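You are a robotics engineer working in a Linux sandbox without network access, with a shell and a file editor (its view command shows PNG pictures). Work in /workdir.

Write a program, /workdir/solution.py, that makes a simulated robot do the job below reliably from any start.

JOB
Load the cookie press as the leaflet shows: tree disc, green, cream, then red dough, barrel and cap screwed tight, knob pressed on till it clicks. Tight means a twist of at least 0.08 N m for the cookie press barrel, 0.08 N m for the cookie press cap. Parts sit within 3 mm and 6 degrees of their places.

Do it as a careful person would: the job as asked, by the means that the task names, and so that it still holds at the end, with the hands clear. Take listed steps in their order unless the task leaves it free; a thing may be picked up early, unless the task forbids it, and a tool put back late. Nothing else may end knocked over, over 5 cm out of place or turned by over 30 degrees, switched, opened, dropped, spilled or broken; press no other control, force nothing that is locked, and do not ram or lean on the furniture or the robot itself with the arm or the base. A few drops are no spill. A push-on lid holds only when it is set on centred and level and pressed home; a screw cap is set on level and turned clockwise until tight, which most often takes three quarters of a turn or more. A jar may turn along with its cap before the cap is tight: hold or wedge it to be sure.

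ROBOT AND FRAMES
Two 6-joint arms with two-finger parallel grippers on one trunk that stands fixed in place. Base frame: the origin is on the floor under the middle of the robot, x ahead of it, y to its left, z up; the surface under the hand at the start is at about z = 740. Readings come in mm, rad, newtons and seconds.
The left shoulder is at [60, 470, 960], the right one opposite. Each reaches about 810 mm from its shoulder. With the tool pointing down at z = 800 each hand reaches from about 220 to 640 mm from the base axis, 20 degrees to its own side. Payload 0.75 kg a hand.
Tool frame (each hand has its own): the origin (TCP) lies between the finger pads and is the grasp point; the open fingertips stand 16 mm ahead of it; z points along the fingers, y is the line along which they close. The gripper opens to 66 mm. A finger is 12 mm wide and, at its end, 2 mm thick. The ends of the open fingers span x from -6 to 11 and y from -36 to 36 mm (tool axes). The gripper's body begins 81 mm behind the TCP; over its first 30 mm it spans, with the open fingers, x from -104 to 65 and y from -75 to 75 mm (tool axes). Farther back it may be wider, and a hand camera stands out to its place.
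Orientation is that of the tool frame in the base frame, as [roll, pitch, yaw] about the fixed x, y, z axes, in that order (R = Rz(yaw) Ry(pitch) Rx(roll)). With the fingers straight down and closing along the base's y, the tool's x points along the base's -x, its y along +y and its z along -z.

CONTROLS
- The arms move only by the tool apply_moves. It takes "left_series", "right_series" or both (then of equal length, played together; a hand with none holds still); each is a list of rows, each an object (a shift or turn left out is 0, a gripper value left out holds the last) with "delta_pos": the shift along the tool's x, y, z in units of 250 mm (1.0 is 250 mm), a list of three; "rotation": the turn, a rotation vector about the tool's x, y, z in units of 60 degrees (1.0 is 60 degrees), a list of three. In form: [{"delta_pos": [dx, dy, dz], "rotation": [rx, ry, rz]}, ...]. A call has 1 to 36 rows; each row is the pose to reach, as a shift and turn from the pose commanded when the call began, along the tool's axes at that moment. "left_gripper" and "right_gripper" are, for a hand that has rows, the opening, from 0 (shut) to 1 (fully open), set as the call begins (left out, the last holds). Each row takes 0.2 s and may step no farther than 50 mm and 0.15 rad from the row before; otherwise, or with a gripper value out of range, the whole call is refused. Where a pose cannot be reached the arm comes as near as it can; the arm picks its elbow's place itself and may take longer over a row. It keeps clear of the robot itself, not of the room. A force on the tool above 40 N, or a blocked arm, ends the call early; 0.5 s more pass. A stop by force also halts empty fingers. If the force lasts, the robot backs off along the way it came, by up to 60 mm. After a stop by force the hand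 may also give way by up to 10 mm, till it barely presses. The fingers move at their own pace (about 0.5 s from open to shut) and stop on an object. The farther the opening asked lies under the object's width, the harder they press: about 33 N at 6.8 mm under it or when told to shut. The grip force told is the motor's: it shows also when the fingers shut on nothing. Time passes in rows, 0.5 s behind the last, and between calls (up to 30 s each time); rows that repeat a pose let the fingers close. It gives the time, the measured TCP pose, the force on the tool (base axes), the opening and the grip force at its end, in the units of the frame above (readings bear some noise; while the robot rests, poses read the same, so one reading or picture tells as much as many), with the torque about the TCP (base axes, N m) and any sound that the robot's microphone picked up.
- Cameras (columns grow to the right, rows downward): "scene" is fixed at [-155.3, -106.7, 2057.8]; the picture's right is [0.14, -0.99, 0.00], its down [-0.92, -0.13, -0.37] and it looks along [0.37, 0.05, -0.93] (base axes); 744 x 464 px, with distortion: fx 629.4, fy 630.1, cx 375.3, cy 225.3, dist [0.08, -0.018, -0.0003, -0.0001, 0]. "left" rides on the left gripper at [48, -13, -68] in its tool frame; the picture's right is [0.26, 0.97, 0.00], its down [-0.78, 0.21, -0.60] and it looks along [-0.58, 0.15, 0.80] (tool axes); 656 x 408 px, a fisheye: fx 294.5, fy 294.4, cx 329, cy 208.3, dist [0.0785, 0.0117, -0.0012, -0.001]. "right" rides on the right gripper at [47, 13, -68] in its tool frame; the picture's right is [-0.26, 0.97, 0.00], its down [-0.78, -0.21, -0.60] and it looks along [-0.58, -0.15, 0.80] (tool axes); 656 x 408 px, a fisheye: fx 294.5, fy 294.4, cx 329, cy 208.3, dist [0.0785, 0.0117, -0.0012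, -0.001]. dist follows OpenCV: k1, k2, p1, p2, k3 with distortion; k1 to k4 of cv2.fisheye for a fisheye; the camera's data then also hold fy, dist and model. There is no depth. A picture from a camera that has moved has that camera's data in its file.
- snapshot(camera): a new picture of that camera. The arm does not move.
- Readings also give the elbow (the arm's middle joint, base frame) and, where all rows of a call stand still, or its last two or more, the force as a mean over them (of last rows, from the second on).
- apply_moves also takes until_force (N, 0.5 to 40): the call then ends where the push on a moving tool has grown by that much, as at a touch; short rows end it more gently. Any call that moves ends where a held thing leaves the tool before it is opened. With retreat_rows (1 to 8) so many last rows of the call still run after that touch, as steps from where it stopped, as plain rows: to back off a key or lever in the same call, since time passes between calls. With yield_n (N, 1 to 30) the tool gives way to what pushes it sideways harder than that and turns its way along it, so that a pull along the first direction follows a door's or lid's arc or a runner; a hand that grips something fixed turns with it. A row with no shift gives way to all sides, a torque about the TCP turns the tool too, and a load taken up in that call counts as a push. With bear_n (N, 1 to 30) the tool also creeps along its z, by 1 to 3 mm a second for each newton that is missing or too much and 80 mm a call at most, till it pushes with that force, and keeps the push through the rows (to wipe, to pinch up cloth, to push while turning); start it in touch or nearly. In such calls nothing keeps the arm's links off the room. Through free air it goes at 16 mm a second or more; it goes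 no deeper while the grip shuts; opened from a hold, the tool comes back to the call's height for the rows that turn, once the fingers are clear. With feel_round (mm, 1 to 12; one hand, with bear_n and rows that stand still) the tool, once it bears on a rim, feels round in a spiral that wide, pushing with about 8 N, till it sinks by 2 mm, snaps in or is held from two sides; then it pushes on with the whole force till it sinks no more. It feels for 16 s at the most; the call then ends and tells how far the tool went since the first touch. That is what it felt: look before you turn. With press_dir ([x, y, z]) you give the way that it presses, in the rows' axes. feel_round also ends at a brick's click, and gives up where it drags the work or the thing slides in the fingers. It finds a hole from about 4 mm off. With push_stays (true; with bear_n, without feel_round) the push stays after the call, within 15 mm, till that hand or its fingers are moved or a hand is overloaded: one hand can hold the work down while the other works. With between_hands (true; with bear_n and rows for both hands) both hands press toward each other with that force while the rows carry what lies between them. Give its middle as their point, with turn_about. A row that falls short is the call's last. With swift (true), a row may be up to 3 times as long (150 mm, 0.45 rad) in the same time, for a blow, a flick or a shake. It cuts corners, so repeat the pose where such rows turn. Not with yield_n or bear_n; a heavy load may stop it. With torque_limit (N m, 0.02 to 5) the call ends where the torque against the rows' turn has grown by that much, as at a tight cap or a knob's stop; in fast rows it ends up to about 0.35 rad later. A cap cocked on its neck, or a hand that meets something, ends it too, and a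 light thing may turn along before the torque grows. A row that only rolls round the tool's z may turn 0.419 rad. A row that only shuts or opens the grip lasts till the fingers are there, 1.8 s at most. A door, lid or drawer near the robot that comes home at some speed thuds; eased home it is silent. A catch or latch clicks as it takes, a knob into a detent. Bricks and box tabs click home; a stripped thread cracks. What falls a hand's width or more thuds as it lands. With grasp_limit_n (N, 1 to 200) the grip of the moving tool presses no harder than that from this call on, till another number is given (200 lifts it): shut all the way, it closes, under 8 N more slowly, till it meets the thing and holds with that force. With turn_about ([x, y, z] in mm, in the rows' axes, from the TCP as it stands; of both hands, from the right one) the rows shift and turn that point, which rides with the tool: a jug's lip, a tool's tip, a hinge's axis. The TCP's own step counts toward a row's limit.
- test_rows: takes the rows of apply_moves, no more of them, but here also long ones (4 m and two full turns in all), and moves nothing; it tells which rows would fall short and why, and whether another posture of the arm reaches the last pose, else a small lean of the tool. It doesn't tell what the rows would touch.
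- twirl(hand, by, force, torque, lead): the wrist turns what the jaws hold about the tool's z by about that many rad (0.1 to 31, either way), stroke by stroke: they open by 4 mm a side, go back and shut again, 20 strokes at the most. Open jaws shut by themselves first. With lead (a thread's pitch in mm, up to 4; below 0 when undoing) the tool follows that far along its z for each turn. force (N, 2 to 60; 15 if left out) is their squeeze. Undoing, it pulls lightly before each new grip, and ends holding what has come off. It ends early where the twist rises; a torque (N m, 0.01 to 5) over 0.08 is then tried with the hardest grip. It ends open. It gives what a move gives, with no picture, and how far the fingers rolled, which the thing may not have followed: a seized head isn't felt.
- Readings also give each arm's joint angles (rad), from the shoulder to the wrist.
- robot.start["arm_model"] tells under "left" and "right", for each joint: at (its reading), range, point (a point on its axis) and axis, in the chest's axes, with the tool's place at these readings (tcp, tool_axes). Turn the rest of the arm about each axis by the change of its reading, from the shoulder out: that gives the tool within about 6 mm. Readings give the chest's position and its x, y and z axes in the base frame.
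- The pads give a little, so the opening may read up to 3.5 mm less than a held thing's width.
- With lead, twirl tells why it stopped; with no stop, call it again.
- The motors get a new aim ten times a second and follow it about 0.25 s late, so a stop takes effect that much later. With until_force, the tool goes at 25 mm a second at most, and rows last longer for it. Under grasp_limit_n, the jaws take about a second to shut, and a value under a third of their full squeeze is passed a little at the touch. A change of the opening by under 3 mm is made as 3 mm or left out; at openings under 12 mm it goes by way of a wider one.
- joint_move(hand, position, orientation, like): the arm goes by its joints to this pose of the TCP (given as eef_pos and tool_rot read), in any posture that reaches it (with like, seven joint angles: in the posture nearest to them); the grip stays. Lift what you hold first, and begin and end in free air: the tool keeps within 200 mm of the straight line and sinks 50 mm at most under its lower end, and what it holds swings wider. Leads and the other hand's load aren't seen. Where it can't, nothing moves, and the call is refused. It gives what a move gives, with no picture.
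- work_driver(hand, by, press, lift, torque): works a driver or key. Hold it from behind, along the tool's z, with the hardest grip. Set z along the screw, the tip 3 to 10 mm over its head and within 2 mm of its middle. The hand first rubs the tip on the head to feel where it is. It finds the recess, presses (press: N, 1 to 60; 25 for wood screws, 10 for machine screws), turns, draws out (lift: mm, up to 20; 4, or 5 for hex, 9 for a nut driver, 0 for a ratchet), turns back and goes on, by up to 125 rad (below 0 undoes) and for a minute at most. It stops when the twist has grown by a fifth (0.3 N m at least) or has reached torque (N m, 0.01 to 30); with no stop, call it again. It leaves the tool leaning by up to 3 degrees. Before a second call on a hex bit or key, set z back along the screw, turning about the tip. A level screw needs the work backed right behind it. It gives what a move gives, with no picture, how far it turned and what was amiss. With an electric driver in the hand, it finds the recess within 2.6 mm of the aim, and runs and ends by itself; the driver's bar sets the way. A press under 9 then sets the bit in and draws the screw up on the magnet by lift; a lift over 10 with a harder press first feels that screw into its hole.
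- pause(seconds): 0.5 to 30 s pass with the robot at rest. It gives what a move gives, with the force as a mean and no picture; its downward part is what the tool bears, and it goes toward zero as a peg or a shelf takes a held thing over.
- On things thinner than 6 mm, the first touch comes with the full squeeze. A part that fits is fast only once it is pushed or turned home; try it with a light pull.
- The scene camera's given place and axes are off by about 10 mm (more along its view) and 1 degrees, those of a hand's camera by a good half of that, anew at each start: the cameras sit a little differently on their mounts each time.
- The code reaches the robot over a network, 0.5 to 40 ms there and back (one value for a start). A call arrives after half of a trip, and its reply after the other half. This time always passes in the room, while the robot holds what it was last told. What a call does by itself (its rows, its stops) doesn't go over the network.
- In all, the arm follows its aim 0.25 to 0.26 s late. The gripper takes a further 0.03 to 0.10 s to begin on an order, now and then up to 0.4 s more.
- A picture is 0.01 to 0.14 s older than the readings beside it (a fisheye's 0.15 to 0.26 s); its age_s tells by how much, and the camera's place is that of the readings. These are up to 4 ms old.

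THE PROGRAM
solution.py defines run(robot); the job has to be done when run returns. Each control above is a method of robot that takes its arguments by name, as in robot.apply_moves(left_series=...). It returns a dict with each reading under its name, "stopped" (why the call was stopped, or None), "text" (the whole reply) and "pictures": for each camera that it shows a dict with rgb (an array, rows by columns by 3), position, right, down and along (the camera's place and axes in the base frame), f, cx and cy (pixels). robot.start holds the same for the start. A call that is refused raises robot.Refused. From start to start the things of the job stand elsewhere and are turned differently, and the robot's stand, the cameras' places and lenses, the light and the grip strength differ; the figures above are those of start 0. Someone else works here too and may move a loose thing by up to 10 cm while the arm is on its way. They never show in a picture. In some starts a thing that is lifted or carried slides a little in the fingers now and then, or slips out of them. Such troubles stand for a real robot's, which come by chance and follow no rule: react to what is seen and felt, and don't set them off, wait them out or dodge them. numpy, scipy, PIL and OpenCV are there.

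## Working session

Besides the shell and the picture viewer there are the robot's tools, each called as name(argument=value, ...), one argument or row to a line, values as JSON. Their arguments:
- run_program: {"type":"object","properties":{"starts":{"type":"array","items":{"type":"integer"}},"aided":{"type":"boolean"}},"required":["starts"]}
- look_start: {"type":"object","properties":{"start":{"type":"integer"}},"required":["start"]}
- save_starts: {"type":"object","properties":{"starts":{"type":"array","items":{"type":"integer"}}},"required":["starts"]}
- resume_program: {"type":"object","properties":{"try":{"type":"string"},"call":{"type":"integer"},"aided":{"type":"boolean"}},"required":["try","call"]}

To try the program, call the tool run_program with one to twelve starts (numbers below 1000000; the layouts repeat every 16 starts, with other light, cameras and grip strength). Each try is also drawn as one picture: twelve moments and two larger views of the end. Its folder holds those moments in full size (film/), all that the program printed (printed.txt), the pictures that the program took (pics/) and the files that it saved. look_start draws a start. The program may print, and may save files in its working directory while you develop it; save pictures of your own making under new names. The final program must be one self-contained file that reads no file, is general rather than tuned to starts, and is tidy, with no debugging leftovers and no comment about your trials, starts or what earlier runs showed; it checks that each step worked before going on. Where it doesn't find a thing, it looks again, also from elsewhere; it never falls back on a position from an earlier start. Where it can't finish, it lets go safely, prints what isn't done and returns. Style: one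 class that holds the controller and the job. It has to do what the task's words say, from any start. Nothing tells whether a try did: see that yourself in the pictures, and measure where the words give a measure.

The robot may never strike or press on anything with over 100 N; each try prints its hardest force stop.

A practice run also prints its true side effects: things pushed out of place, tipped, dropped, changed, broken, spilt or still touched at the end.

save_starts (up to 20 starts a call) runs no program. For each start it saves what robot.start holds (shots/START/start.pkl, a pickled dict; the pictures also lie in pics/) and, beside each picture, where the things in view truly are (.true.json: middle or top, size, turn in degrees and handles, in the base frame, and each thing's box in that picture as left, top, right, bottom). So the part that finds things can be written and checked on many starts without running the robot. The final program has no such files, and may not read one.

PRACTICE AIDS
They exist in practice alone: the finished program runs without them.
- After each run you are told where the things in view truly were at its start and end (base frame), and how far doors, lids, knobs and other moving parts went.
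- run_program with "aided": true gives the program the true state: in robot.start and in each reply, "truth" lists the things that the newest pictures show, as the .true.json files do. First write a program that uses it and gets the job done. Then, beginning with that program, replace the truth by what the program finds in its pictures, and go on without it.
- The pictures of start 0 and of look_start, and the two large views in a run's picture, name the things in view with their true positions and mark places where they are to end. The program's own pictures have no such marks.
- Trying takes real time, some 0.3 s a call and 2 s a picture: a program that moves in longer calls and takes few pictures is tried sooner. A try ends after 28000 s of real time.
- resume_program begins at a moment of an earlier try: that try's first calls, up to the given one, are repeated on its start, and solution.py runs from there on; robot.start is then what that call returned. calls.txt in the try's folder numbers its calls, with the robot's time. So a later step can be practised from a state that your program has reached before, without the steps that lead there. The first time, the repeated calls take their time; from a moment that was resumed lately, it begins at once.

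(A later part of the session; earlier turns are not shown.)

```bash
cd /workdir; ls; wc -l src/* press.py; cat build.py; cat /tmp/ed.py
```

```text
__pycache__
ba.pkl
build.py
dev.py
devwrap.py
dv.py
exp.py
fing.pkl
kin.py
mot.py
pics
press.py
py
rec.py
runs
shapes.py
shots
solution.py
src
start0
tools
views.pkl
vis.py
   162 src/10_kin.py
   150 src/20_shapes.py
   228 src/30_camera.py
   176 src/40_find.py
   196 src/50_plan.py
    14 src/55_const.py
   176 src/60_motion.py
   144 src/65_survey.py
   118 src/70_handle.py
   226 src/75_fit.py
   221 src/80_job.py
     4 src/90_main.py
  1819 press.py
  3634 total
import glob
s=''.join(open(f).read()+('\n' if not f.split('/')[-1].startswith(('6','7','8')) else '') for f in sorted(glob.glob('/workdir/src/*.py')))
import re
s=re.sub(r'\n{4,}','\n\n\n',s).rstrip()+'\n'
open('/workdir/press.py','w').write(s); print(s.count('\n'),'lines')
import re
def sub(f,a,b,cnt=1):
    s=open('/workdir/src/'+f).read()
    assert a in s,(f,a)
    open('/workdir/src/'+f,'w').write(s.replace(a,b,cnt))
def meth(f,name,new):
    s=open('/workdir/src/'+f).read()
    m=re.search(r'^    def %s\(.*?(?=^    def |^    @|^    # ---|\Z)'%name,s,re.S|re.M)
    assert m,(f,name)
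    open('/workdir/src/'+f,'w').write(s[:m.start()]+(new.strip('\n')+'\n\n' if new else '')+s[m.end():])
def func(f,name,new):
    s=open('/workdir/src/'+f).read()
    m=re.search(r'^def %s\(.*?(?=^def |^# |^[A-Z]|\Z)'%name,s,re.S|re.M)
    assert m,(f,name)
    open('/workdir/src/'+f,'w').write(s[:m.start()]+(new.strip('\n')+'\n\n\n' if new else '')+s[m.end():])
```

```bash
cd /workdir; cat src/65_survey.py
```

```text
    # ------------------------------------------------------------ looking

    def park_pose(self, arm):
        return solve(arm, np.array([250.0, -470 * SIDE[arm.hand], 1040.0]), pointing(0.0))

    def viewpoint(self, arm, target, azimuth, tilt, roll, distance):
        """A posture whose camera has the target well in view, leaning the tool out as far as it must."""
        for lean in np.arange(0, 1.2, 0.1):
            axes = rot(np.cross(heading(bearing(arm.hand, target)), UP) * lean) @ pointing(azimuth, tilt, roll)
            ray = axes @ unit(np.array([-0.38, 0.1 * -SIDE[arm.hand], 1.0]))
            q = solve(arm, target - ray * distance - axes @ arm.mount[0], axes)
            if within_limits(q):
                return q
        return None

    def viewpoints(self, arm, wishes):
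        """Postures for those of the wished views that keep the hand well above everything."""
        extra = max([865.0] + [on_axis(body, body.shape.height)[2] for body in self.parts.values()]) - 865
        postures = [self.viewpoint(arm, *wish[:-1], wish[-1] + extra) for wish in wishes]
        poses = [(q, tool_pose(arm, q)[0]) for q in postures if q is not None]
        return [q for q, p in poses if p[2] > 925 + extra and p[0] < self.board[0] + 65 + (p[2] - TABLE_Z) * 0.72]

    def board_postures(self, arm, shift=(0, 0)):
        s = SIDE[arm.hand]
        return self.viewpoints(arm, [(np.r_[self.board[:2] + shift + [ahead, -s * aside], BOARD_Z], s * azimuth, tilt, s * roll, distance)
                                     for ahead, aside, azimuth, tilt, roll, distance in SURVEY])

    def survey_views(self, arm, postures):
        views = []
        for i, q in enumerate(postures):
            self.play(arm, self.swing(arm, q) + [q, q], **{arm.hand + "_gripper": 1.0 if i % 3 == 0 else 0.2})
            views.append(self.snap(arm))
        self.play(arm, self.swing(arm, self.park_pose(arm)), **{arm.hand + "_gripper": 1.0})
        return views

    def survey(self):
        """Looks the board over with both hand cameras, calibrates the arms by it and finds the parts."""
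        for arm in self.arms:
            self.anchor(arm)
            self.play(arm, self.line(arm, np.r_[tool_pose(arm)[0][:2], max(tool_pose(arm)[0][2], 1040)]))
            self.play(arm, self.swing(arm, self.park_pose(arm)))
        views = []
        for arm in self.arms:
            s = SIDE[arm.hand]
            mine = self.survey_views(arm, [solve(arm, np.array([x, -s * y, 1040.0]), pointing(0.0))
                                           for x, y in ((230, 390), (400, 300), (260, 100))])
            find_mount(arm, mine)
            views += mine
        self.board = find_board(views)
        for arm in self.arms:
            views += self.survey_views(arm, self.board_postures(arm))
        calibrate(self.arms, views, self.board, [], (60, 40, 25, 15, 8, 4, 3))
        for arm in self.arms:
            arm.balance = find_balance([view for view in views if view.arm is arm], self.board)
        missing = self.locate(PARTS, views)
        landmarks = [body for body in self.parts.values() if body.axis[2] > 0.999 and body.match > 0.5]
        for body in landmarks:
            body.axis, body.base[2] = UP, np.round(body.base[2], -1)
        calibrate(self.arms, views, self.board, landmarks, (4, 3, 2, 2))
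        if missing:
            self.look_round()
        self.pedestals = [self.parts[name] for name in ("disc", "flower", "star") if name in self.parts]

    def locate(self, names, views):
        """Confirms the named parts where they were, or else searches the views for them. Returns those not surely found."""
        chart, sought, unsure = tint_map(views, self.board), {}, []
        for name in names:
            old = self.parts.pop(name, None)
            body = old and find_again(old, views, self.others(name))
            if body:
                self.parts[name] = body
            else:
                sought[name] = old
        for name, old in sought.items():
            body = find_part(name, old, views, self.board, chart, self.others(name))
            if body and old and name == "barrel" and body.axis @ old.axis < 0:
                body = Record(**{**vars(body), **vars(flipped(body))})
            if body or old:
                self.parts[name] = body or old
            if not body or body.match < sure_match(body.shape):
                unsure.append(name)
        return unsure

    def views_from(self, arm, postures):
        views = []
        for i, q in enumerate(postures):
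            self.travel(arm, q, 66 if i % 3 == 0 else 14)
            views.append(self.snap(arm))
        return views

    def look_round(self):
        """Looks for all loose parts again, and once more from elsewhere if one is missing."""
        names, views = [name for name in PARTS if name not in self.fitted], []
        for shift in ((25, 30), (-70, -40)):
            if names:
                for arm in self.arms:
                    views += self.views_from(arm, self.board_postures(arm, shift))
                names = self.locate(names, views)
        for name in names:
            if name not in SEATS:
                self.parts.pop(name, None)
            elif name not in self.parts:
                raise Trouble("the %s is nowhere to be seen" % name)
            else:
                self.parts[name].doubt = 0.0

    def look_for(self, name):
        """Searches for a part round the place where it was last seen, and then all over the board."""
        spot = np.r_[middle(self.parts[name])[:2], BOARD_Z]
        arm = min(self.arms, key=lambda arm: radius(arm.hand, spot))
        azimuth = bearing(arm.hand, spot)
        views = self.views_from(arm, self.viewpoints(arm, [(spot + heading(azimuth + angle) * 50, azimuth, 0.0, roll, 350)
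                                                           for angle, roll in ((0, 0), (1.6, 0.7), (3.1, 0), (-1.6, -0.7))]))
        if len(views) < 3 or self.locate([name], views):
            self.look_round()

    def watch(self, arm):
        """Takes a picture and makes sure that no bare board shows in it where a part should be."""
        view = self.snap(arm)
        near = {name: body for name, body in self.parts.items() if norm(middle(body) - view.eye) < 350 and not body.doubt}
        bodies, masked = [*near.values()] + ([placed(arm.held.body, *tool_pose(arm))] if arm.held else []), Record(**vars(view))
        mask_fingers(masked, [body for body in bodies if body.shape.kind in ("barrel", "press")])
        for name, body in near.items():
            if is_missing(body, masked):
                raise Lost(name)
        return view

    def others(self, name):
        return [body for other, body in self.parts.items() if other != name]

    def screens(self, name, view):
        """The bodies that may hide a part in a view, with the one in that hand."""
        near = [body for body in self.others(name) if norm(middle(body) - middle(self.parts[name])) < 220]
        return near + ([placed(view.arm.held.body, *tool_pose(view.arm, view.q))] if view.arm.held else [])

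    def refit(self, name, views, reach=7.0):
        """Finds a part again in close views, near where it was."""
        body, screens = self.parts[name], self.screens(name, views[-1])
        body = settle_fit(search_body(body, views, lattice(np.eye(3), (reach, reach, 0), 0.7), screens), views, screens)
        if body.match < 0.7 * sure_match(body.shape):
            raise Lost(name)
        self.parts[name] = body
        return body
```

```bash
cd /workdir; cat src/80_job.py src/90_main.py
```

```text
    # ------------------------------------------------------------ the steps

    def offer(self, arm, name, level, either_end=False):
        """Fetches a part and holds it over the press, which is measured first if that is still to do."""
        if not self.press_views:
            self.inspect(arm)
        centre = on_axis(self.at_seat("plunger"), SHAPES["plunger"].height) if level is None else on_axis(self.press, level)
        self.fetch(name, arm, either_end)
        return centre, self.present(arm, centre)

    def fit_disc(self, name):
        arm = self.left
        if name not in self.fitted:
            self.shift("foot", self.station_for_barrel)
            self.aim(arm, *self.offer(arm, name, SHAPES["foot"].height + 5), gap=0.0)
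            self.set_fitted([name])
            self.withdraw(arm)
        self.confirm(arm, name)

    def fit_barrel(self, name):
        """Screws the barrel in. Its ends look alike, so it is turned over if the first one doesn't bite."""
        arm = self.left
        for _ in range(4):
            if name not in self.fitted:
                self.shift("foot", self.station_for_barrel)
                self.enter(arm, *self.offer(arm, name, SHAPES["foot"].height, either_end=not self.ends_known))
                self.set_fitted(self.fitted + [name])
            self.take_hold(arm, name)
            tight, self.press_views = self.screw_down(arm), []
            if self.foot_follows(arm):
                self.withdraw(arm)
                if tight:
                    return
            else:
                self.set_fitted(self.fitted[:-1])
                arm.held.body, arm.held.grasp, self.ends_known = flipped(arm.held.body), len(GRASPS[name]) - 1, True
                self.put(arm, self.plan(name, fitter=arm))
                self.confirm(arm, "disc")
        raise Trouble("the barrel doesn't get tight")

    def station_for_barrel(self, spots):
        return station_cost(self.left, spots, 785, 935)

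    def station_for_loading(self, spots):
        """The cost of each spot for work by the right arm, with the left one able to reach the rod."""
        return station_cost(self.right, spots, 890, 1005) + np.where(radius("left", spots) < 755, 0, np.inf)

    def move_press(self):
        """Takes the press to where it can be loaded, after clearing that place."""
        if np.isfinite(self.station_for_loading(self.press.base + lattice(np.eye(3), (15, 15, 0), 15.0))).any() and self.cleared:
            return
        spots = free_spots(self.board, 30.0)
        near = {name: norm(spots[:, :2] - middle(body)[:2]) for name, body in self.parts.items() if name != "foot"}
        cost = self.station_for_loading(spots)
        for name, distance in near.items():
            cost += np.where(distance < 110, 1 if name in SEATS else np.inf, np.maximum(170 - distance, 0) * 0.002)
        station = spots[cost.argmin()]
        for name in near:
            if near[name][cost.argmin()] < 110:
                self.shift(name, lambda spots: np.minimum(station_cost(self.right, spots, 770, 860), 1.5)
                           + np.where(norm((spots - station)[:, :2]) > 140, 0, np.inf))
        self.shift("foot", lambda spots: np.where(norm((spots - station)[:, :2]) < 10, 0, np.inf))
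        self.cleared, self.press_views = True, []

    def fit_dough(self, name):
        arm = self.right
        if name not in self.fitted:
            self.move_press()
            self.enter(arm, *self.offer(arm, name, MOUTH, either_end=True))
            self.set_fitted(self.fitted + [name])
            self.lift(arm, on_axis(self.press, MOUTH)[2] + 21 - tool_pose(arm)[0][2], 3)
            self.withdraw(arm)
        self.confirm(arm, name)

    def fit_plunger(self, name):
        arm = self.right
        if name not in self.fitted:
            self.move_press()
            self.enter(arm, *self.offer(arm, name, MOUTH))
            self.set_fitted(self.fitted + [name])
            self.lift(arm, on_axis(self.press, SEATS[name])[2] + 3 - self.height_of(arm), 5)
            self.withdraw(arm)
        self.confirm(arm, name)

    def fit_cap(self, name):
        arm = self.right
        if name not in self.fitted:
            self.move_press()
            top, axes = self.offer(arm, name, None)
            self.enter(arm, top, axes, tip=15)
            self.set_fitted(self.fitted + [name])
            mouth = on_axis(self.press, MOUTH)
            self.play(arm, self.line(arm, tool_for(arm.held.body, make_body(SHAPES[name], mouth + UP * 18), axes)[0], axes, 6))
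            self.enter(arm, mouth, axes)
        self.take_hold(arm, name)
        if not self.screw_down(arm):
            raise Trouble("the cap doesn't get tight")
        self.withdraw(arm)
        self.confirm(arm, name)

    def clamp_rod(self, arm):
        """Holds the rod from the side, the fingers resting on the cap, so that the dough is spared the push."""
        axes, boss = pointing(bearing(arm.hand, self.press.base), np.pi / 2), SEATS["cap"] + SHAPES["cap"].height
        self.inspect_side(arm)
        p = on_axis(self.press, boss + 17) - axes[:, 2] * 6
        self.play(arm, self.line(arm, p - axes[:, 2] * 60, axes), **{arm.hand + "_gripper": 0.6})
        self.ease(arm, p, axes, unit(UP - axes[:, 2]) * 8, learn=0)
        self.grip(arm, 17)
        self.lift(arm, -18, 3)
        self.play(arm, [arm.goal] * 3, **{arm.hand + "_gripper": 0.0})
        self.play(arm, [arm.goal] * 3)
        if not 7 < arm.width < 14:
            raise Trouble("the rod is not between the fingers")

    def unclamp_rod(self, arm):
        self.play(arm, [arm.goal] * 2, **{arm.hand + "_gripper": 17 / 66})
        self.yield_to_work(arm)
        self.lift(arm, 8, 3)
        self.grip(arm, 40)
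        self.back_off(arm, 110)
        self.play(arm, self.swing(arm, self.park_pose(arm)))

    def fit_knob(self, name):
        arm = self.right
        if name not in self.fitted:
            self.move_press()
            top, axes = self.offer(arm, name, None)
            self.heard = ""
            self.enter(arm, top, axes)
            self.set_fitted(self.fitted + [name])
            self.sink(arm, top[2] - 9)
        if "snap" not in self.heard:
            self.take_hold(arm, name)
            try:
                self.clamp_rod(self.left)
                for force in range(8, 37, 4):
                    if "snap" not in self.heard:
                        self.bear(arm, force)
                self.yield_to_work(arm)
                self.withdraw(arm)
            finally:
                self.unclamp_rod(self.left)
        if "snap" not in self.heard:
            raise Trouble("the knob has not clicked")
        if arm.held:
            self.withdraw(arm)
        self.confirm(arm, name)

    def free_hands(self):
        """Lets go of what is fitted or lost, takes both hands up and sets down what they still hold."""
        for arm in self.arms:
            if arm.push:
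                self.yield_to_work(arm)
            held = arm.held
            if held and (held.name in self.fitted or not self.holds(arm)):
                self.let_go(arm)
                if held.name not in self.fitted:
                    self.parts[held.name].doubt = 100.0
            height = tool_pose(arm)[0][2]
            if height < 1000:
                self.play(arm, self.line(arm, *tool_pose(arm, self.raised(arm, arm.goal, height + 60)), step=8))
        for arm in self.arms:
            if arm.held:
                self.put(arm, self.plan(arm.held.name, spot_cost=lambda spots: np.minimum(station_cost(arm, spots, 770, 900), 1.5)))

    def recover(self, trouble, name):
        """Frees the hands after a trouble in a part's step and finds out where everything is now."""
        if isinstance(trouble, Lost):
            self.parts[trouble.name].doubt = 100.0
        self.free_hands()
        body = self.parts.get(name)
        near = not body or norm((middle(body) - self.press.base)[:2]) < 40
        if name not in self.fitted and near and not self.press.doubt and self.press.axis[2] > 0.99:
            self.examine(name)
            if self.seated(name) or self.in_mouth(name):
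                self.set_fitted(self.fitted + [name])
        self.press_views = []
        doubtful = [part for part, body in self.parts.items() if body.doubt]
        if len(doubtful) == 1:
            self.look_for(doubtful[0])
        else:
            self.look_round()
        if isinstance(trouble, Blocked):
            self.make_room(trouble.name)

    def load(self, name, step):
        """Runs one step, and again after each trouble."""
        trouble = None
        for _ in range(7):
            try:
                if trouble:
                    self.recover(trouble, name)
                return step(name)
            except (Trouble, self.robot.Refused, ValueError) as new:
                trouble = new
        raise trouble

    def stand_down(self):
        """Leaves the hands empty and clear of the work."""
        for _ in range(2):
            try:
                self.free_hands()
                for arm in self.arms:
                    self.follow_route(arm, self.park_pose(arm), 66, 2)
                return
            except Exception as error:
                print("Trouble in standing down: %s." % error)

    def run(self):
        steps = {"disc": self.fit_disc, "barrel": self.fit_barrel, "green": self.fit_dough, "cream": self.fit_dough,
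                 "red": self.fit_dough, "plunger": self.fit_plunger, "cap": self.fit_cap, "knob": self.fit_knob}
        try:
            self.survey()
            for name in list(steps):
                self.load(name, steps[name])
                del steps[name]
            print("The cookie press is loaded.")
        except Exception as error:
            print("Stopped, as %s. Not fitted: %s." % (error, ", ".join(steps)))
        self.stand_down()



def run(robot):
    CookiePressLoader(robot).run()
```

```bash
cd /workdir; cat src/10_kin.py src/20_shapes.py src/30_camera.py
```

```text
"""Loads the cookie press: disc, barrel, three doughs, plunger, cap and knob.

Lengths are in mm, angles in rad and forces in N. Every part is a solid of revolution, and its
pose is the middle of its underside together with the direction of its axis.
"""
import itertools
from types import SimpleNamespace as Record

import cv2
import numpy as np
from scipy.spatial.transform import Rotation

UP = np.array([0.0, 0.0, 1.0])
TABLE_Z, BOARD_Z = 740.0, 750.0
BOARD_HALF = np.array([165.0, 400.0])
LEAFLET_BEHIND = 190.0  # the least distance from the board's middle to the foot of the leaning leaflet

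# ---------------------------------------------------------------- kinematics

SIDE = {"left": -1.0, "right": 1.0}
SHOULDER = {hand: np.array([60.0, -470.0 * side, 960.0]) for hand, side in SIDE.items()}
UPPER_ARM, FOREARM, HAND = np.array([59.55, 0.0, 300.0]), 300.0, 199.8
JOINT_LOW = np.array([-2.4, -1.6, 0.45, -1.45, -1.5, -2.75])
JOINT_HIGH = np.array([2.4, 1.1, 2.85, 1.45, 2.05, 2.75])
FRICTION = np.array([2.0, 10.5, 8.0, 3.0, 4.5, 4.0]) * 1e-3  # how far each joint trails its aim
STIFFNESS = np.array([43.0, 265.0, 227.0, 10.4, 37.1, 10.4])  # N m per rad


def norm(v):
    return np.linalg.norm(v, axis=-1)


def unit(v):
    return v / (norm(v)[..., None] + 1e-12)


def rot(vector):
    return Rotation.from_rotvec(vector).as_matrix()


def unrot(matrix):
    return Rotation.from_matrix(matrix).as_rotvec()


def turn(axis, angle):
    """Rotation matrices about the x (0), y (1) or z (2) axis."""
    i, j = (axis + 1) % 3, (axis + 2) % 3
    m = np.zeros(np.shape(angle) + (3, 3))
    m[..., axis, axis] = 1
    m[..., i, i] = m[..., j, j] = np.cos(angle)
    m[..., j, i] = np.sin(angle)
    m[..., i, j] = -m[..., j, i]
    return m


def frame(axis):
    """The smallest rotation that takes z to the given axis."""
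    pivot = np.cross(UP, axis)
    if norm(pivot) < 1e-9:
        pivot = np.array([1e-9, 0.0, 0.0])
    return rot(pivot / norm(pivot) * np.arctan2(norm(pivot), axis[2]))


def heading(azimuth):
    return np.array([np.cos(azimuth), np.sin(azimuth), 0.0])


def bearing(hand, point):
    """Azimuth of a point as seen from that hand's shoulder."""
    d = point[:2] - SHOULDER[hand][:2]
    return np.arctan2(d[1], d[0])


def pointing(azimuth, tilt=0.0, roll=0.0):
    """Tool axes with the fingers down, leaning by tilt toward the azimuth, then rolled."""
    return turn(2, azimuth) @ turn(1, np.pi - tilt) @ turn(2, roll)


def forward(hand, q):
    """TCP, tool axes, elbow and wrist for joint angles q, one set or many."""
    s = SIDE[hand]
    upper = turn(2, s * q[..., 0]) @ turn(1, q[..., 1])
    fore = upper @ turn(1, q[..., 2])
    axes = fore @ turn(2, s * q[..., 3]) @ turn(1, q[..., 4]) @ turn(2, s * q[..., 5])
    elbow = SHOULDER[hand] + upper @ UPPER_ARM
    wrist = elbow + fore[..., 2] * FOREARM
    return wrist + axes[..., 2] * HAND, axes, elbow, wrist


def jacobian(hand, q):
    """Shift (rows 0 to 2) and turn (rows 3 to 5) of the tool for each joint."""
    p, axes = forward(hand, q + np.vstack([np.zeros(6), np.eye(6) * 1e-6]))[:2]
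    return np.hstack([p[1:] - p[0], unrot(axes[1:] @ axes[0].T)]).T * 1e6


def inverse(hand, p, axes):
    """Joint angles for tool poses; NaN where the arm is too short."""
    s = SIDE[hand]
    w = p - axes[..., 2] * HAND - SHOULDER[hand]
    upper, slant = norm(UPPER_ARM), np.arctan2(UPPER_ARM[0], UPPER_ARM[2])
    c = (norm(w) ** 2 - upper ** 2 - FOREARM ** 2) / (2 * upper * FOREARM)
    bend = np.arccos(np.where(abs(c) < 1, c, np.nan))
    swing = np.arctan2(w[..., 1], w[..., 0])
    lift = (np.arctan2(norm(w[..., :2]), w[..., 2])
            - np.arctan2(FOREARM * np.sin(bend), upper + FOREARM * np.cos(bend)))
    m = np.swapaxes(turn(2, swing) @ turn(1, lift + bend), -1, -2) @ axes
    k = np.where(m[..., 0, 2] < 0, -1.0, 1.0)
    return np.stack([s * swing, lift - slant, bend + slant,
                     s * np.arctan2(k * m[..., 1, 2], k * m[..., 0, 2]),
                     k * np.arccos(np.clip(m[..., 2, 2], -1, 1)),
                     s * np.arctan2(k * m[..., 2, 1], -k * m[..., 2, 0])], -1)


def within_limits(q):
    return ((q > JOINT_LOW) & (q < JOINT_HIGH)).all(-1)


def radius(hand, point):
    return norm(point[..., :2] - SHOULDER[hand][:2])


def flex(arm, q):
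    """True joint angles less the motors' readings: fixed offsets and sag under the arm's weight."""
    p, axes, _, wrist = forward(arm.hand, q)
    r = radius(arm.hand, p)
    error = np.zeros(q.shape) + arm.model[:6]
    error[..., 1] += arm.model[6] * r / 400
    error[..., 2] += arm.model[7] * (np.sin(q[..., 1] + q[..., 2]) + 0.4 * norm(axes[..., :2, 2]))
    error[..., 4] += arm.model[8] * (radius(arm.hand, wrist) - r) / 200
    return error


def tool_pose(arm, q=None):
    """True TCP and tool axes for motor readings q, by default the present ones."""
    q = arm.q if q is None else q
    p, axes = forward(arm.hand, q + flex(arm, q))[:2]
    return p + arm.model[9:12], axes


def solve(arm, p, axes):
    """Motor readings at which the tool truly has this pose."""
    q = inverse(arm.hand, p - arm.model[9:12], axes)
    return q - flex(arm, q - flex(arm, q))


def read_joints(hand, reply):
    """Joint readings, sharpened by the reading of the tool's pose."""
    q = np.delete(np.array(reply[hand + "_joint angles"], float), 2)
    p, axes = forward(hand, q)[:2]
    told = Rotation.from_euler("xyz", reply[hand + "_tool_rot"]).as_matrix()
    weight = np.repeat([1 / 0.15, 1 / 0.001], 3)
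    miss = np.r_[reply[hand + "_eef_pos"] - p, unrot(told @ axes.T)] * weight
    rows = np.vstack([jacobian(hand, q) * weight[:, None], np.eye(6) / 0.0006])
    return q + np.linalg.lstsq(rows, np.r_[miss, np.zeros(6)], rcond=None)[0]


def trail(arm, q):
    """Where the joints come to rest less their aim, for the arm's way of travel and push."""
    droop = np.array([0, -4 + 17 * radius(arm.hand, forward(arm.hand, q)[0]) / 400, 7, 0, 0, 0]) * 1e-3
    load = jacobian(arm.hand, q)[2] * arm.push / 1000 / STIFFNESS if arm.push else 0
    return droop - arm.way * FRICTION + arm.trim + load

# ---------------------------------------------------------------- shapes

# Cross-sections as (radius, height, whether that corner shows as a line inside the silhouette).
PROFILES = {
    "foot": [(17.3, 0, 0), (34.2, 0, 0), (34.2, 3, 1), (27.4, 10, 0), (27.4, 28, 1), (23.9, 28, 1),
             (23.9, 10.8, 0), (17.3, 10.8, 0)],
    "disc": [(0, 0, 0), (22.8, 0, 0), (22.8, 3, 0), (0, 3, 0)],
    "barrel": [(20, 0, 0), (22.7, 0, 1), (22.7, 125, 1), (20, 125, 0)],
    "dough": [(0, 0, 0), (16.9, 0, 0), (18.4, 1.5, 0), (18.4, 26.5, 0), (16.9, 28, 0), (0, 28, 0)],
    "plunger": [(0, 0, 0), (19.2, 0, 0), (19.2, 11.7, 1), (5.7, 11.7, 1), (5.7, 98, 0), (4.5, 100, 0),
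                (0, 100, 0)],
    "cap": [(23.5, 0, 0), (27, 0, 0), (27, 17, 1), (11, 17, 1), (11, 26, 1), (6.35, 26, 1),
            (6.35, 15, 0), (23.5, 15, 0)],
    "knob": [(0, 0, 0), (14.4, 0, 0), (14.4, 12.5, 0), (17, 13, 0), (19.7, 17, 0), (19.7, 25, 0),
             (18.3, 28, 0), (15, 29, 0), (0, 29, 0)],
}
GRID = 6  # cells per mm of a shape's cross-section


def make_shape(kind, layers, loose=()):
    """Samples the rims and flanks of a stack of parts, given as (kind, height of its underside).

    Loose parts hide things and take up room, but their own edges are not looked for.
    """
    profiles = [np.array(PROFILES[part], float) + [0, z, 0] for part, z in (*layers, *loose)]
    reach, height = np.vstack(profiles)[:, :2].max(0)
    solid = np.zeros((int(height * GRID) + 13, int(reach * GRID) + 13), np.uint8)
    for (part, _), p in zip((*layers, *loose), profiles):
        if part != "barrel":
            corners = np.c_[np.where(p[:, 0] == 0, -2, p[:, 0]), p[:, 1] + 1] * GRID
            cv2.fillPoly(solid, [np.round(corners).astype(np.int32)], 1)
    rims, flanks = [], []
    for (part, _), p in zip(layers, profiles):
        along = np.roll(p, -1, 0)[:, :2] - p[:, :2]
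        normals = unit(np.c_[along[:, 1], -along[:, 0]])
        for i, (r, z, line) in enumerate(p):
            angles = np.linspace(0, 2 * np.pi, int(r * 3), endpoint=False)
            rims += [(r, z, a, *normals[i - 1], *normals[i], line, part == "barrel") for a in angles]
            count = int(norm(along[i]) / 2)
            if normals[i, 0] > 0.05 and count > 1:
                flanks += [(*(p[i, :2] + along[i] * t), *normals[i]) for t in (np.arange(count) + 0.5) / count]
    skin = np.vstack([np.linspace(p, np.roll(p, -1, 0), 25)[..., :2].reshape(-1, 2) for p in profiles])
    bounds = np.linspace(0, height, int(height / 32) + 2)
    balls = [((low + high) / 2, norm(skin[(skin[:, 1] >= low) & (skin[:, 1] <= high)] - [0, (low + high) / 2]).max())
             for low, high in zip(bounds, bounds[1:])]
    return Record(kind=kind, rims=np.array(rims), flanks=np.array(flanks).reshape(-1, 4), skin=skin, balls=np.array(balls),
                  radius=reach, height=height, solid=cv2.erode(solid, np.ones((3, 3), np.uint8)) > 0)


SHAPES = {kind: make_shape(kind, [(kind, 0)]) for kind in PROFILES}


def make_body(shape, base, axis=UP):
    """A shape in a pose; doubt is how far from there it may have got."""
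    return Record(shape=shape, base=np.array(base, float), axis=np.array(axis, float), doubt=0.0)


def on_axis(body, height):
    return body.base + body.axis * height


def middle(body):
    return on_axis(body, body.shape.height / 2)


def ring(body, height, size):
    """Points on a circle round the body's axis."""
    return on_axis(body, height) + turn(2, np.arange(16) * np.pi / 8)[:, :, 0] @ frame(body.axis).T * size


def flipped(body):
    return make_body(body.shape, on_axis(body, body.shape.height), -body.axis)


def placed(body, p, axes):
    """A body that is given in the axes of a frame, in the frame's own surroundings."""
    return make_body(body.shape, p + axes @ body.base, axes @ body.axis)


def seen_from(body, p, axes):
    return placed(body, -p @ axes, axes.T)


def hides(body, points, eye):
    """Which of the points lie behind the body's opaque material, seen from eye."""
    shape, rays = body.shape, unit(eye - points)
    size = np.hypot(shape.radius, shape.height / 2)
    nearest = ((middle(body) - points) * rays).sum(1)
    near = norm(points + rays * np.maximum(nearest, 0)[:, None] - middle(body)) < size
    steps = np.maximum(nearest[near, None] + np.arange(-size, size, 1.0), 0.7)
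    local = (points[near, None] + rays[near, None] * steps[..., None] - body.base) @ frame(body.axis)
    rows = np.clip(((local[..., 2] + 1) * GRID + 0.5).astype(int), 0, shape.solid.shape[0] - 1)
    columns = np.minimum((norm(local[..., :2]) * GRID + 0.5).astype(int), shape.solid.shape[1] - 1)
    near[near] = shape.solid[rows, columns].any(1)
    return near


def outline(body, eye, others=()):
    """Points and tangents of the body's silhouette and sharp rims that can be seen from eye."""
    axes = frame(body.axis)
    e = (eye - body.base) @ axes
    out, azimuth = max(norm(e[:2]), 1e-6), np.arctan2(e[1], e[0])
    r, z, a, r0, z0, r1, z1, line, clear = body.shape.rims.T
    before, after = (nr * (out * np.cos(a - azimuth) - r) + nz * (e[2] - z) > 0 for nr, nz in ((r0, z0), (r1, z1)))
    keep = np.where(clear > 0, line > 0, (before != after) | (before & (line > 0)))
    r, z, a = r[keep], z[keep], a[keep]
    points, tangents = [np.c_[r * np.cos(a), r * np.sin(a), z]], [np.c_[-np.sin(a), np.cos(a), 0 * a]]
    r, z, nr, nz = body.shape.flanks.T
    c = (r - nz * (e[2] - z) / nr) / out
    r, z, nr, nz, c = (v[abs(c) < 1] for v in (r, z, nr, nz, c))
    for a in (azimuth + np.arccos(c), azimuth - np.arccos(c)):
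        points.append(np.c_[r * np.cos(a), r * np.sin(a), z])
        tangents.append(np.c_[-nz * np.cos(a), -nz * np.sin(a), nr])
    points, tangents = np.vstack(points) @ axes.T + body.base, np.vstack(tangents) @ axes.T
    for screen in (body, *others):
        seen = ~hides(screen, points, eye)
        points, tangents = points[seen], tangents[seen]
    return points, tangents


def board_outline(board, eye):
    """Points of the board's silhouette, with tangents that have the board on their left."""
    axes, points, tangents = turn(2, board[2]), [], []
    for i, sign in itertools.product((0, 1), (-1, 1)):
        out = axes[:, i] * sign
        edge = np.r_[board[:2], 0] + out * BOARD_HALF[i]
        edge[2] = TABLE_Z if (eye - edge) @ out > 0 else BOARD_Z
        spots = np.arange(12 - BOARD_HALF[1 - i], BOARD_HALF[1 - i] - 11, 6.0)
        points.append(edge + spots[:, None] * np.cross(UP, out))
        tangents.append(np.tile(np.cross(UP, out), (len(spots), 1)))
    return np.vstack(points), np.vstack(tangents)


# One finger in tool axes, y counted from its pad: three sharp edges, and two hulls that cover it.
FINGER_EDGES = [((18.5, 21.3, -31), (8.9, 2.03, 15.5), 0.2, 0.95, 16), ((8.9, 0.05, 15.5), (-0.74, 0, 15.3), 0.2, 0.8, 5),
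                ((-0.74, 0, 15.3), (-17.45, 4.55, -31), 0.05, 0.9, 16)]
FINGER_WAIST = [(20, 23, -36), (20, 0, -36), (-19, 4.5, -36), (-19, 23, -36)]
FINGER_HULLS = [FINGER_WAIST + [(8.9, 2, 15.5), (8.9, 0, 15.5), (-0.8, 0, 15.5), (-0.8, 2, 15.5)],
                FINGER_WAIST + [(x, y, z) for x, z in ((28, -42), (28, -64), (-45, -64)) for y in (0, 32)]]


def finger_outline(width):
    """Points and tangents of both fingers' sharp edges, in tool axes."""
    points, tangents = [], []
    for (a, b, first, last, count), sign in itertools.product(FINGER_EDGES, (-1, 1)):
        a, b = ((np.array(v) + [0, width / 2, 0]) * [1, sign, 1] for v in (a, b))
        points.append(a + (b - a) * np.linspace(first, last, count)[:, None])
        tangents.append(np.tile(unit(b - a), (count, 1)))
    return np.vstack(points), np.vstack(tangents)

# ---------------------------------------------------------------- pictures


def camera_pose(arm, q):
    p, axes = tool_pose(arm, q)
    return p + axes @ (arm.mount[0] + arm.model[12:15]), axes @ rot(arm.model[15:18]) @ arm.mount[1]


def make_view(arm, picture):
    image = cv2.GaussianBlur(np.asarray(picture["rgb"], np.float32), (0, 0), 0.7)
    view = Record(arm=arm, q=arm.q, width=arm.width, image=image, edges=None, k=np.array(picture["dist"]),
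                  f=np.array([picture["f"], picture["fy"]]), c=np.array([picture["cx"], picture["cy"]]))
    place_camera(view)
    mask_fingers(view)
    return view


def place_camera(view):
    view.eye, view.axes = camera_pose(view.arm, view.q)


def in_tool_axes(view):
    """The same view, with the camera's place given in the axes of its own tool."""
    p, axes = tool_pose(view.arm, view.q)
    return Record(**{**vars(view), "eye": (view.eye - p) @ axes, "axes": axes.T @ view.axes})


def project(view, points):
    """Pixels of points in the base frame, through the fisheye lens."""
    local = (points - view.eye) @ view.axes
    r = norm(local[..., :2]) + 1e-9
    angle = np.minimum(np.arctan2(r, local[..., 2]), 1.6)
    s, k = angle ** 2, view.k
    return local[..., :2] * (angle * (1 + s * (k[0] + s * (k[1] + s * (k[2] + s * k[3])))) / r)[..., None] * view.f + view.c


def mask_fingers(view, bodies=()):
    """Marks the pixels that show the room: not the fingers, the lens's dark rim, or the given bodies."""
    free = np.zeros(view.image.shape[:2], np.uint8)
    cv2.circle(free, tuple(int(v) for v in view.c), 335, 1, -1)
    p, axes = tool_pose(view.arm, view.q)
    covers = [outline(body, view.eye)[0] for body in bodies]
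    for hull, sign in itertools.product(FINGER_HULLS, (-1, 1)):
        corners = (np.array(hull) + [0, view.width / 2, 0]) * [1, sign, 1]
        points = corners[:, None, None] + (corners[None] - corners[:, None])[:, :, None] * np.linspace(0, 0.5, 4)[:, None]
        covers.append(points.reshape(-1, 3) @ axes.T + p)
    for points in covers:
        cv2.fillConvexPoly(free, cv2.convexHull(project(view, points).astype(np.int32)), 0)
    view.free = cv2.erode(free, np.ones((7, 7), np.uint8), borderValue=0)


def sample(image, pixels):
    flat = pixels.reshape(-1, 2).astype(np.float32)
    padded = np.vstack([flat, np.zeros((-len(flat) % 256 + 256, 2), np.float32)]).reshape(-1, 256, 2)
    values = cv2.remap(image, padded, None, cv2.INTER_LINEAR)
    return values.reshape(-1, *image.shape[2:])[:len(flat)].reshape(pixels.shape[:-1] + image.shape[2:])


def across(view, points, tangents):
    """Pixels of outline points, and the direction across the outline there."""
    pixels = project(view, points)
    along = unit(project(view, points + tangents * 0.1) - pixels)
    return pixels, np.stack([-along[..., 1], along[..., 0]], -1)


def find_edges(view, points, tangents, reach, board=False, masked=True):
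    """Looks across an outline for the nearest clear edge; for the board, for the end of the blue."""
    pixels, normals = across(view, points, tangents)
    height, width = view.free.shape
    seen = sample(view.free, pixels) > 0 if masked else (abs(pixels - view.c) < [width / 2 - 12, height / 2 - 12]).all(1)
    points, pixels, normals = points[seen], pixels[seen], normals[seen]
    steps = np.arange(-reach - 1.5, reach + 1.6, 0.5)
    lines = pixels[:, None] + steps[:, None] * normals[:, None]
    colours = sample(view.image, lines)
    change = (colours[:, 4:] - colours[:, :-4]) / 2
    if board:
        slope = np.maximum(change[..., 0] - change[..., 2], 0) * (sample(view.free, lines[:, 2:-2]) > 0)
    else:
        slope = norm(change)
    peak = (slope[:, 1:-1] >= slope[:, :-2]) & (slope[:, 1:-1] >= slope[:, 2:])
    merit = peak * slope[:, 1:-1] ** (2 if board else 0.5) * np.exp(-0.5 * (steps[3:-3] / (0.6 * reach)) ** 2)
    best = merit.argmax(1)
    a, b, c = (slope[np.arange(len(best)), best + i] for i in range(3))
    strength = np.where(merit.max(1, initial=0) > 0, b, 0)
    slopes = np.stack([((project(view, points + step) - pixels) * normals).sum(1) for step in np.eye(3) * 0.01], 1) * 100
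    return Record(points=points, slopes=slopes, weight=strength ** 2 / (strength ** 2 + (100 if board else 16)),
                  offset=steps[best + 3] + 0.25 * (a - c) / np.minimum(a - 2 * b + c, -1e-6))


def edge_support(view, points, tangents, shifts, masked=True):
    """For each shift of an outline: the summed evidence of edges along it, and how many points are in view."""
    if view.edges is None:
        gx, gy = (cv2.Sobel(view.image, cv2.CV_32F, *order) / 8 for order in ((1, 0), (0, 1)))
        view.edges = cv2.GaussianBlur(np.stack([(gx * gx - gy * gy).sum(2), 2 * (gx * gy).sum(2)], -1), (0, 0), 0.8)
    normals = across(view, points, tangents)[1]
    pixels = project(view, points + shifts[:, None])
    doubled = np.c_[normals[:, 0] ** 2 - normals[:, 1] ** 2, 2 * normals[:, 0] * normals[:, 1]]
    energy = (sample(view.edges, pixels) * doubled).sum(2)
    size = np.sqrt(abs(energy))
    seen = sample(view.free, pixels) > 0 if masked else np.ones(energy.shape, bool)
    return (np.where(energy > 0, 1, -0.5) * size / (size + 6) * seen).sum(1), seen.sum(1)


def lattice(axes, reach, step):
    """Shifts along the given axes, up to reach either way."""
    ranges = [np.arange(-int(r / step), int(r / step) + 1) * step for r in reach]
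    return np.array(list(itertools.product(*ranges)), float) @ axes.T


def robust_step(rows, offsets, weights, scale, stiffness, drift):
    """Least-squares step that plays down outliers; a prior of that stiffness pulls the drift back."""
    step = np.zeros(rows.shape[1])
    for width in (3 * scale, 1.5 * scale, scale, scale):
        w = weights / (1 + ((offsets - rows @ step) / width) ** 2) / scale ** 2
        step = np.linalg.solve(rows.T @ (rows * w[:, None]) + np.diag(stiffness), rows.T @ (w * offsets) - stiffness * drift)
    return step


def fit_body(body, views, spread, axes=np.eye(3), others=(), reaches=(5, 3, 2, 2)):
    """Moves a body onto its edges. The spread of three shifts and three turns along axes says how freely."""
    body, drift, stiffness = make_body(body.shape, body.base, body.axis), np.zeros(6), 1 / np.array(spread, float) ** 2
    for reach in reaches:
        centre = middle(body)
        found = [find_edges(view, *outline(body, view.eye, others), reach) for view in views]
        rows = np.vstack([np.hstack([f.slopes @ axes, np.cross(f.points - centre, f.slopes) @ axes]) for f in found])
        offsets, weights = np.concatenate([f.offset for f in found]), np.concatenate([f.weight for f in found])
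        step = robust_step(rows, offsets, weights * 0.3, 0.3 * reach, stiffness, drift)
        drift += step
        body.axis = rot(axes @ step[3:]) @ body.axis
        body.base = centre + axes @ step[:3] - body.axis * body.shape.height / 2
    body.match = (weights * np.exp(-0.5 * ((offsets - rows @ step) / 0.7) ** 2)).sum() / (len(offsets) + 10)
    return body


def search_body(body, views, shifts, others=()):
    """The shifted copy of a body whose outline has the best support."""
    outlines, merit = [[v[::2] for v in outline(body, view.eye, others)] for view in views], []
    for some in np.array_split(shifts, len(shifts) // 2000 + 1):
        support, count = np.sum([edge_support(view, *points, some) for view, points in zip(views, outlines)], 0)
        merit = np.r_[merit, support / (count + 20)]
    best = make_body(body.shape, body.base + shifts[merit.argmax()], body.axis)
    best.support = merit.max()
    return best


# ---------------------------------------------------------------- calibration

# Expected size of the errors: joint offsets, sag, shift of the shoulder, shift and turn of the camera.
MODEL_SPREAD = np.array([0.04, 0.04, 0.04, 0.07, 0.05, 0.07] + [0.015] * 3 + [3.0] * 3 + [5.0] * 3 + [0.015] * 3)


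def blueness(image):
    return (image[..., 2] - image[..., 0]) / (image[..., 2] + image[..., 0] + 100)


def find_board(views):
    """Rough place of the board, where its rectangle covers the most blue: x, y, yaw, and how far behind it the leaflet begins."""
    grid = np.stack(np.meshgrid(np.arange(0, 1000, 10.0), np.arange(-800, 800, 10.0), BOARD_Z, indexing="ij"), -1)[:, :, 0]
    votes = np.zeros(grid.shape[:2], np.float32)
    for view in views:
        pixels = project(view, grid)
        votes += np.where(blueness(sample(view.image, pixels)) > 0.06, 1, -1) * sample(view.free, pixels)
    cover = cv2.blur(np.sign(votes), (81, 33), borderType=cv2.BORDER_CONSTANT)
    return np.r_[grid[np.unravel_index(cover.argmax(), cover.shape)][:2], 0.0, LEAFLET_BEHIND]


def finger_edges(view):
    p, axes = tool_pose(view.arm, view.q)
    points, tangents = finger_outline(view.width)
    return points @ axes.T + p, tangents @ axes.T


def find_mount(arm, views):
    """Shifts the camera on its mount until the fingers' edges fall where the pictures show them."""
    shifts = lattice(np.eye(3), (11, 11, 15), 1.0)
    support = sum(edge_support(view, *finger_edges(view), shifts @ tool_pose(arm, view.q)[1].T, masked=False)[0]
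                  for view in views)
    arm.model[12:15] -= shifts[support.argmax()]
    for view in views:
        place_camera(view)
        mask_fingers(view)


def camera_slopes(view):
    """Shift and turn of the camera for each entry of its arm's model."""
    rows = []
    for step in np.eye(len(MODEL_SPREAD)) * 1e-6:
        eye, axes = camera_pose(Record(hand=view.arm.hand, mount=view.arm.mount, model=view.arm.model + step), view.q)
        rows.append(np.r_[eye - view.eye, unrot(axes @ view.axes.T)] * 1e6)
    return np.array(rows).T


def calibrate(arms, views, board, landmarks, reaches):
    """Adjusts both arms' models, the board and the upright landmarks to the edges in all views."""
    size = len(MODEL_SPREAD)
    spread = np.r_[MODEL_SPREAD, MODEL_SPREAD, 100, 100, 0.1, np.tile([20, 20, 0.3], len(landmarks))]
    for reach in reaches:
        blocks = []
        for view in views:
            first, slopes = size * arms.index(view.arm), camera_slopes(view)
            near = min(reach, 4)
            features = [("fingers", find_edges(view, *finger_edges(view), near, masked=False)),
                        ("board", find_edges(view, *board_outline(board, view.eye), reach, board=True))]
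            features += [(i, find_edges(view, *outline(body, view.eye), near)) for i, body in enumerate(landmarks)]
            for owner, f in features:
                rows = np.zeros((len(f.offset), len(spread)))
                rows[:, first:first + size] = -np.hstack([f.slopes, np.cross(f.points - view.eye, f.slopes)]) @ slopes
                if owner == "fingers":
                    rows[:, first:first + 12] = 0
                elif owner == "board":
                    rows[:, 2 * size:2 * size + 2] = f.slopes[:, :2]
                    rows[:, 2 * size + 2] = np.cross(f.points - np.r_[board[:2], 0], f.slopes)[:, 2]
                else:
                    rows[:, 2 * size + 3 + 3 * owner:2 * size + 6 + 3 * owner] = f.slopes
                scale = 0.25 * (reach if owner == "board" else near)
                blocks.append((rows / scale, f.offset / scale, f.weight * 0.2))
        drift = np.r_[arms[0].model, arms[1].model, np.zeros(len(spread) - 2 * size)]
        step = robust_step(*(np.concatenate(v) for v in zip(*blocks)), 1.0, 1 / spread ** 2, drift)
        for i, arm in enumerate(arms):
            arm.model += step[i * size:(i + 1) * size]
        board[:3] += step[2 * size:2 * size + 3]
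        for body, shift in zip(landmarks, step[2 * size + 3:].reshape(-1, 3)):
            body.base[:2] += shift[:2]
        for view in views:
            place_camera(view)
    for view in views:
        mask_fingers(view)
```

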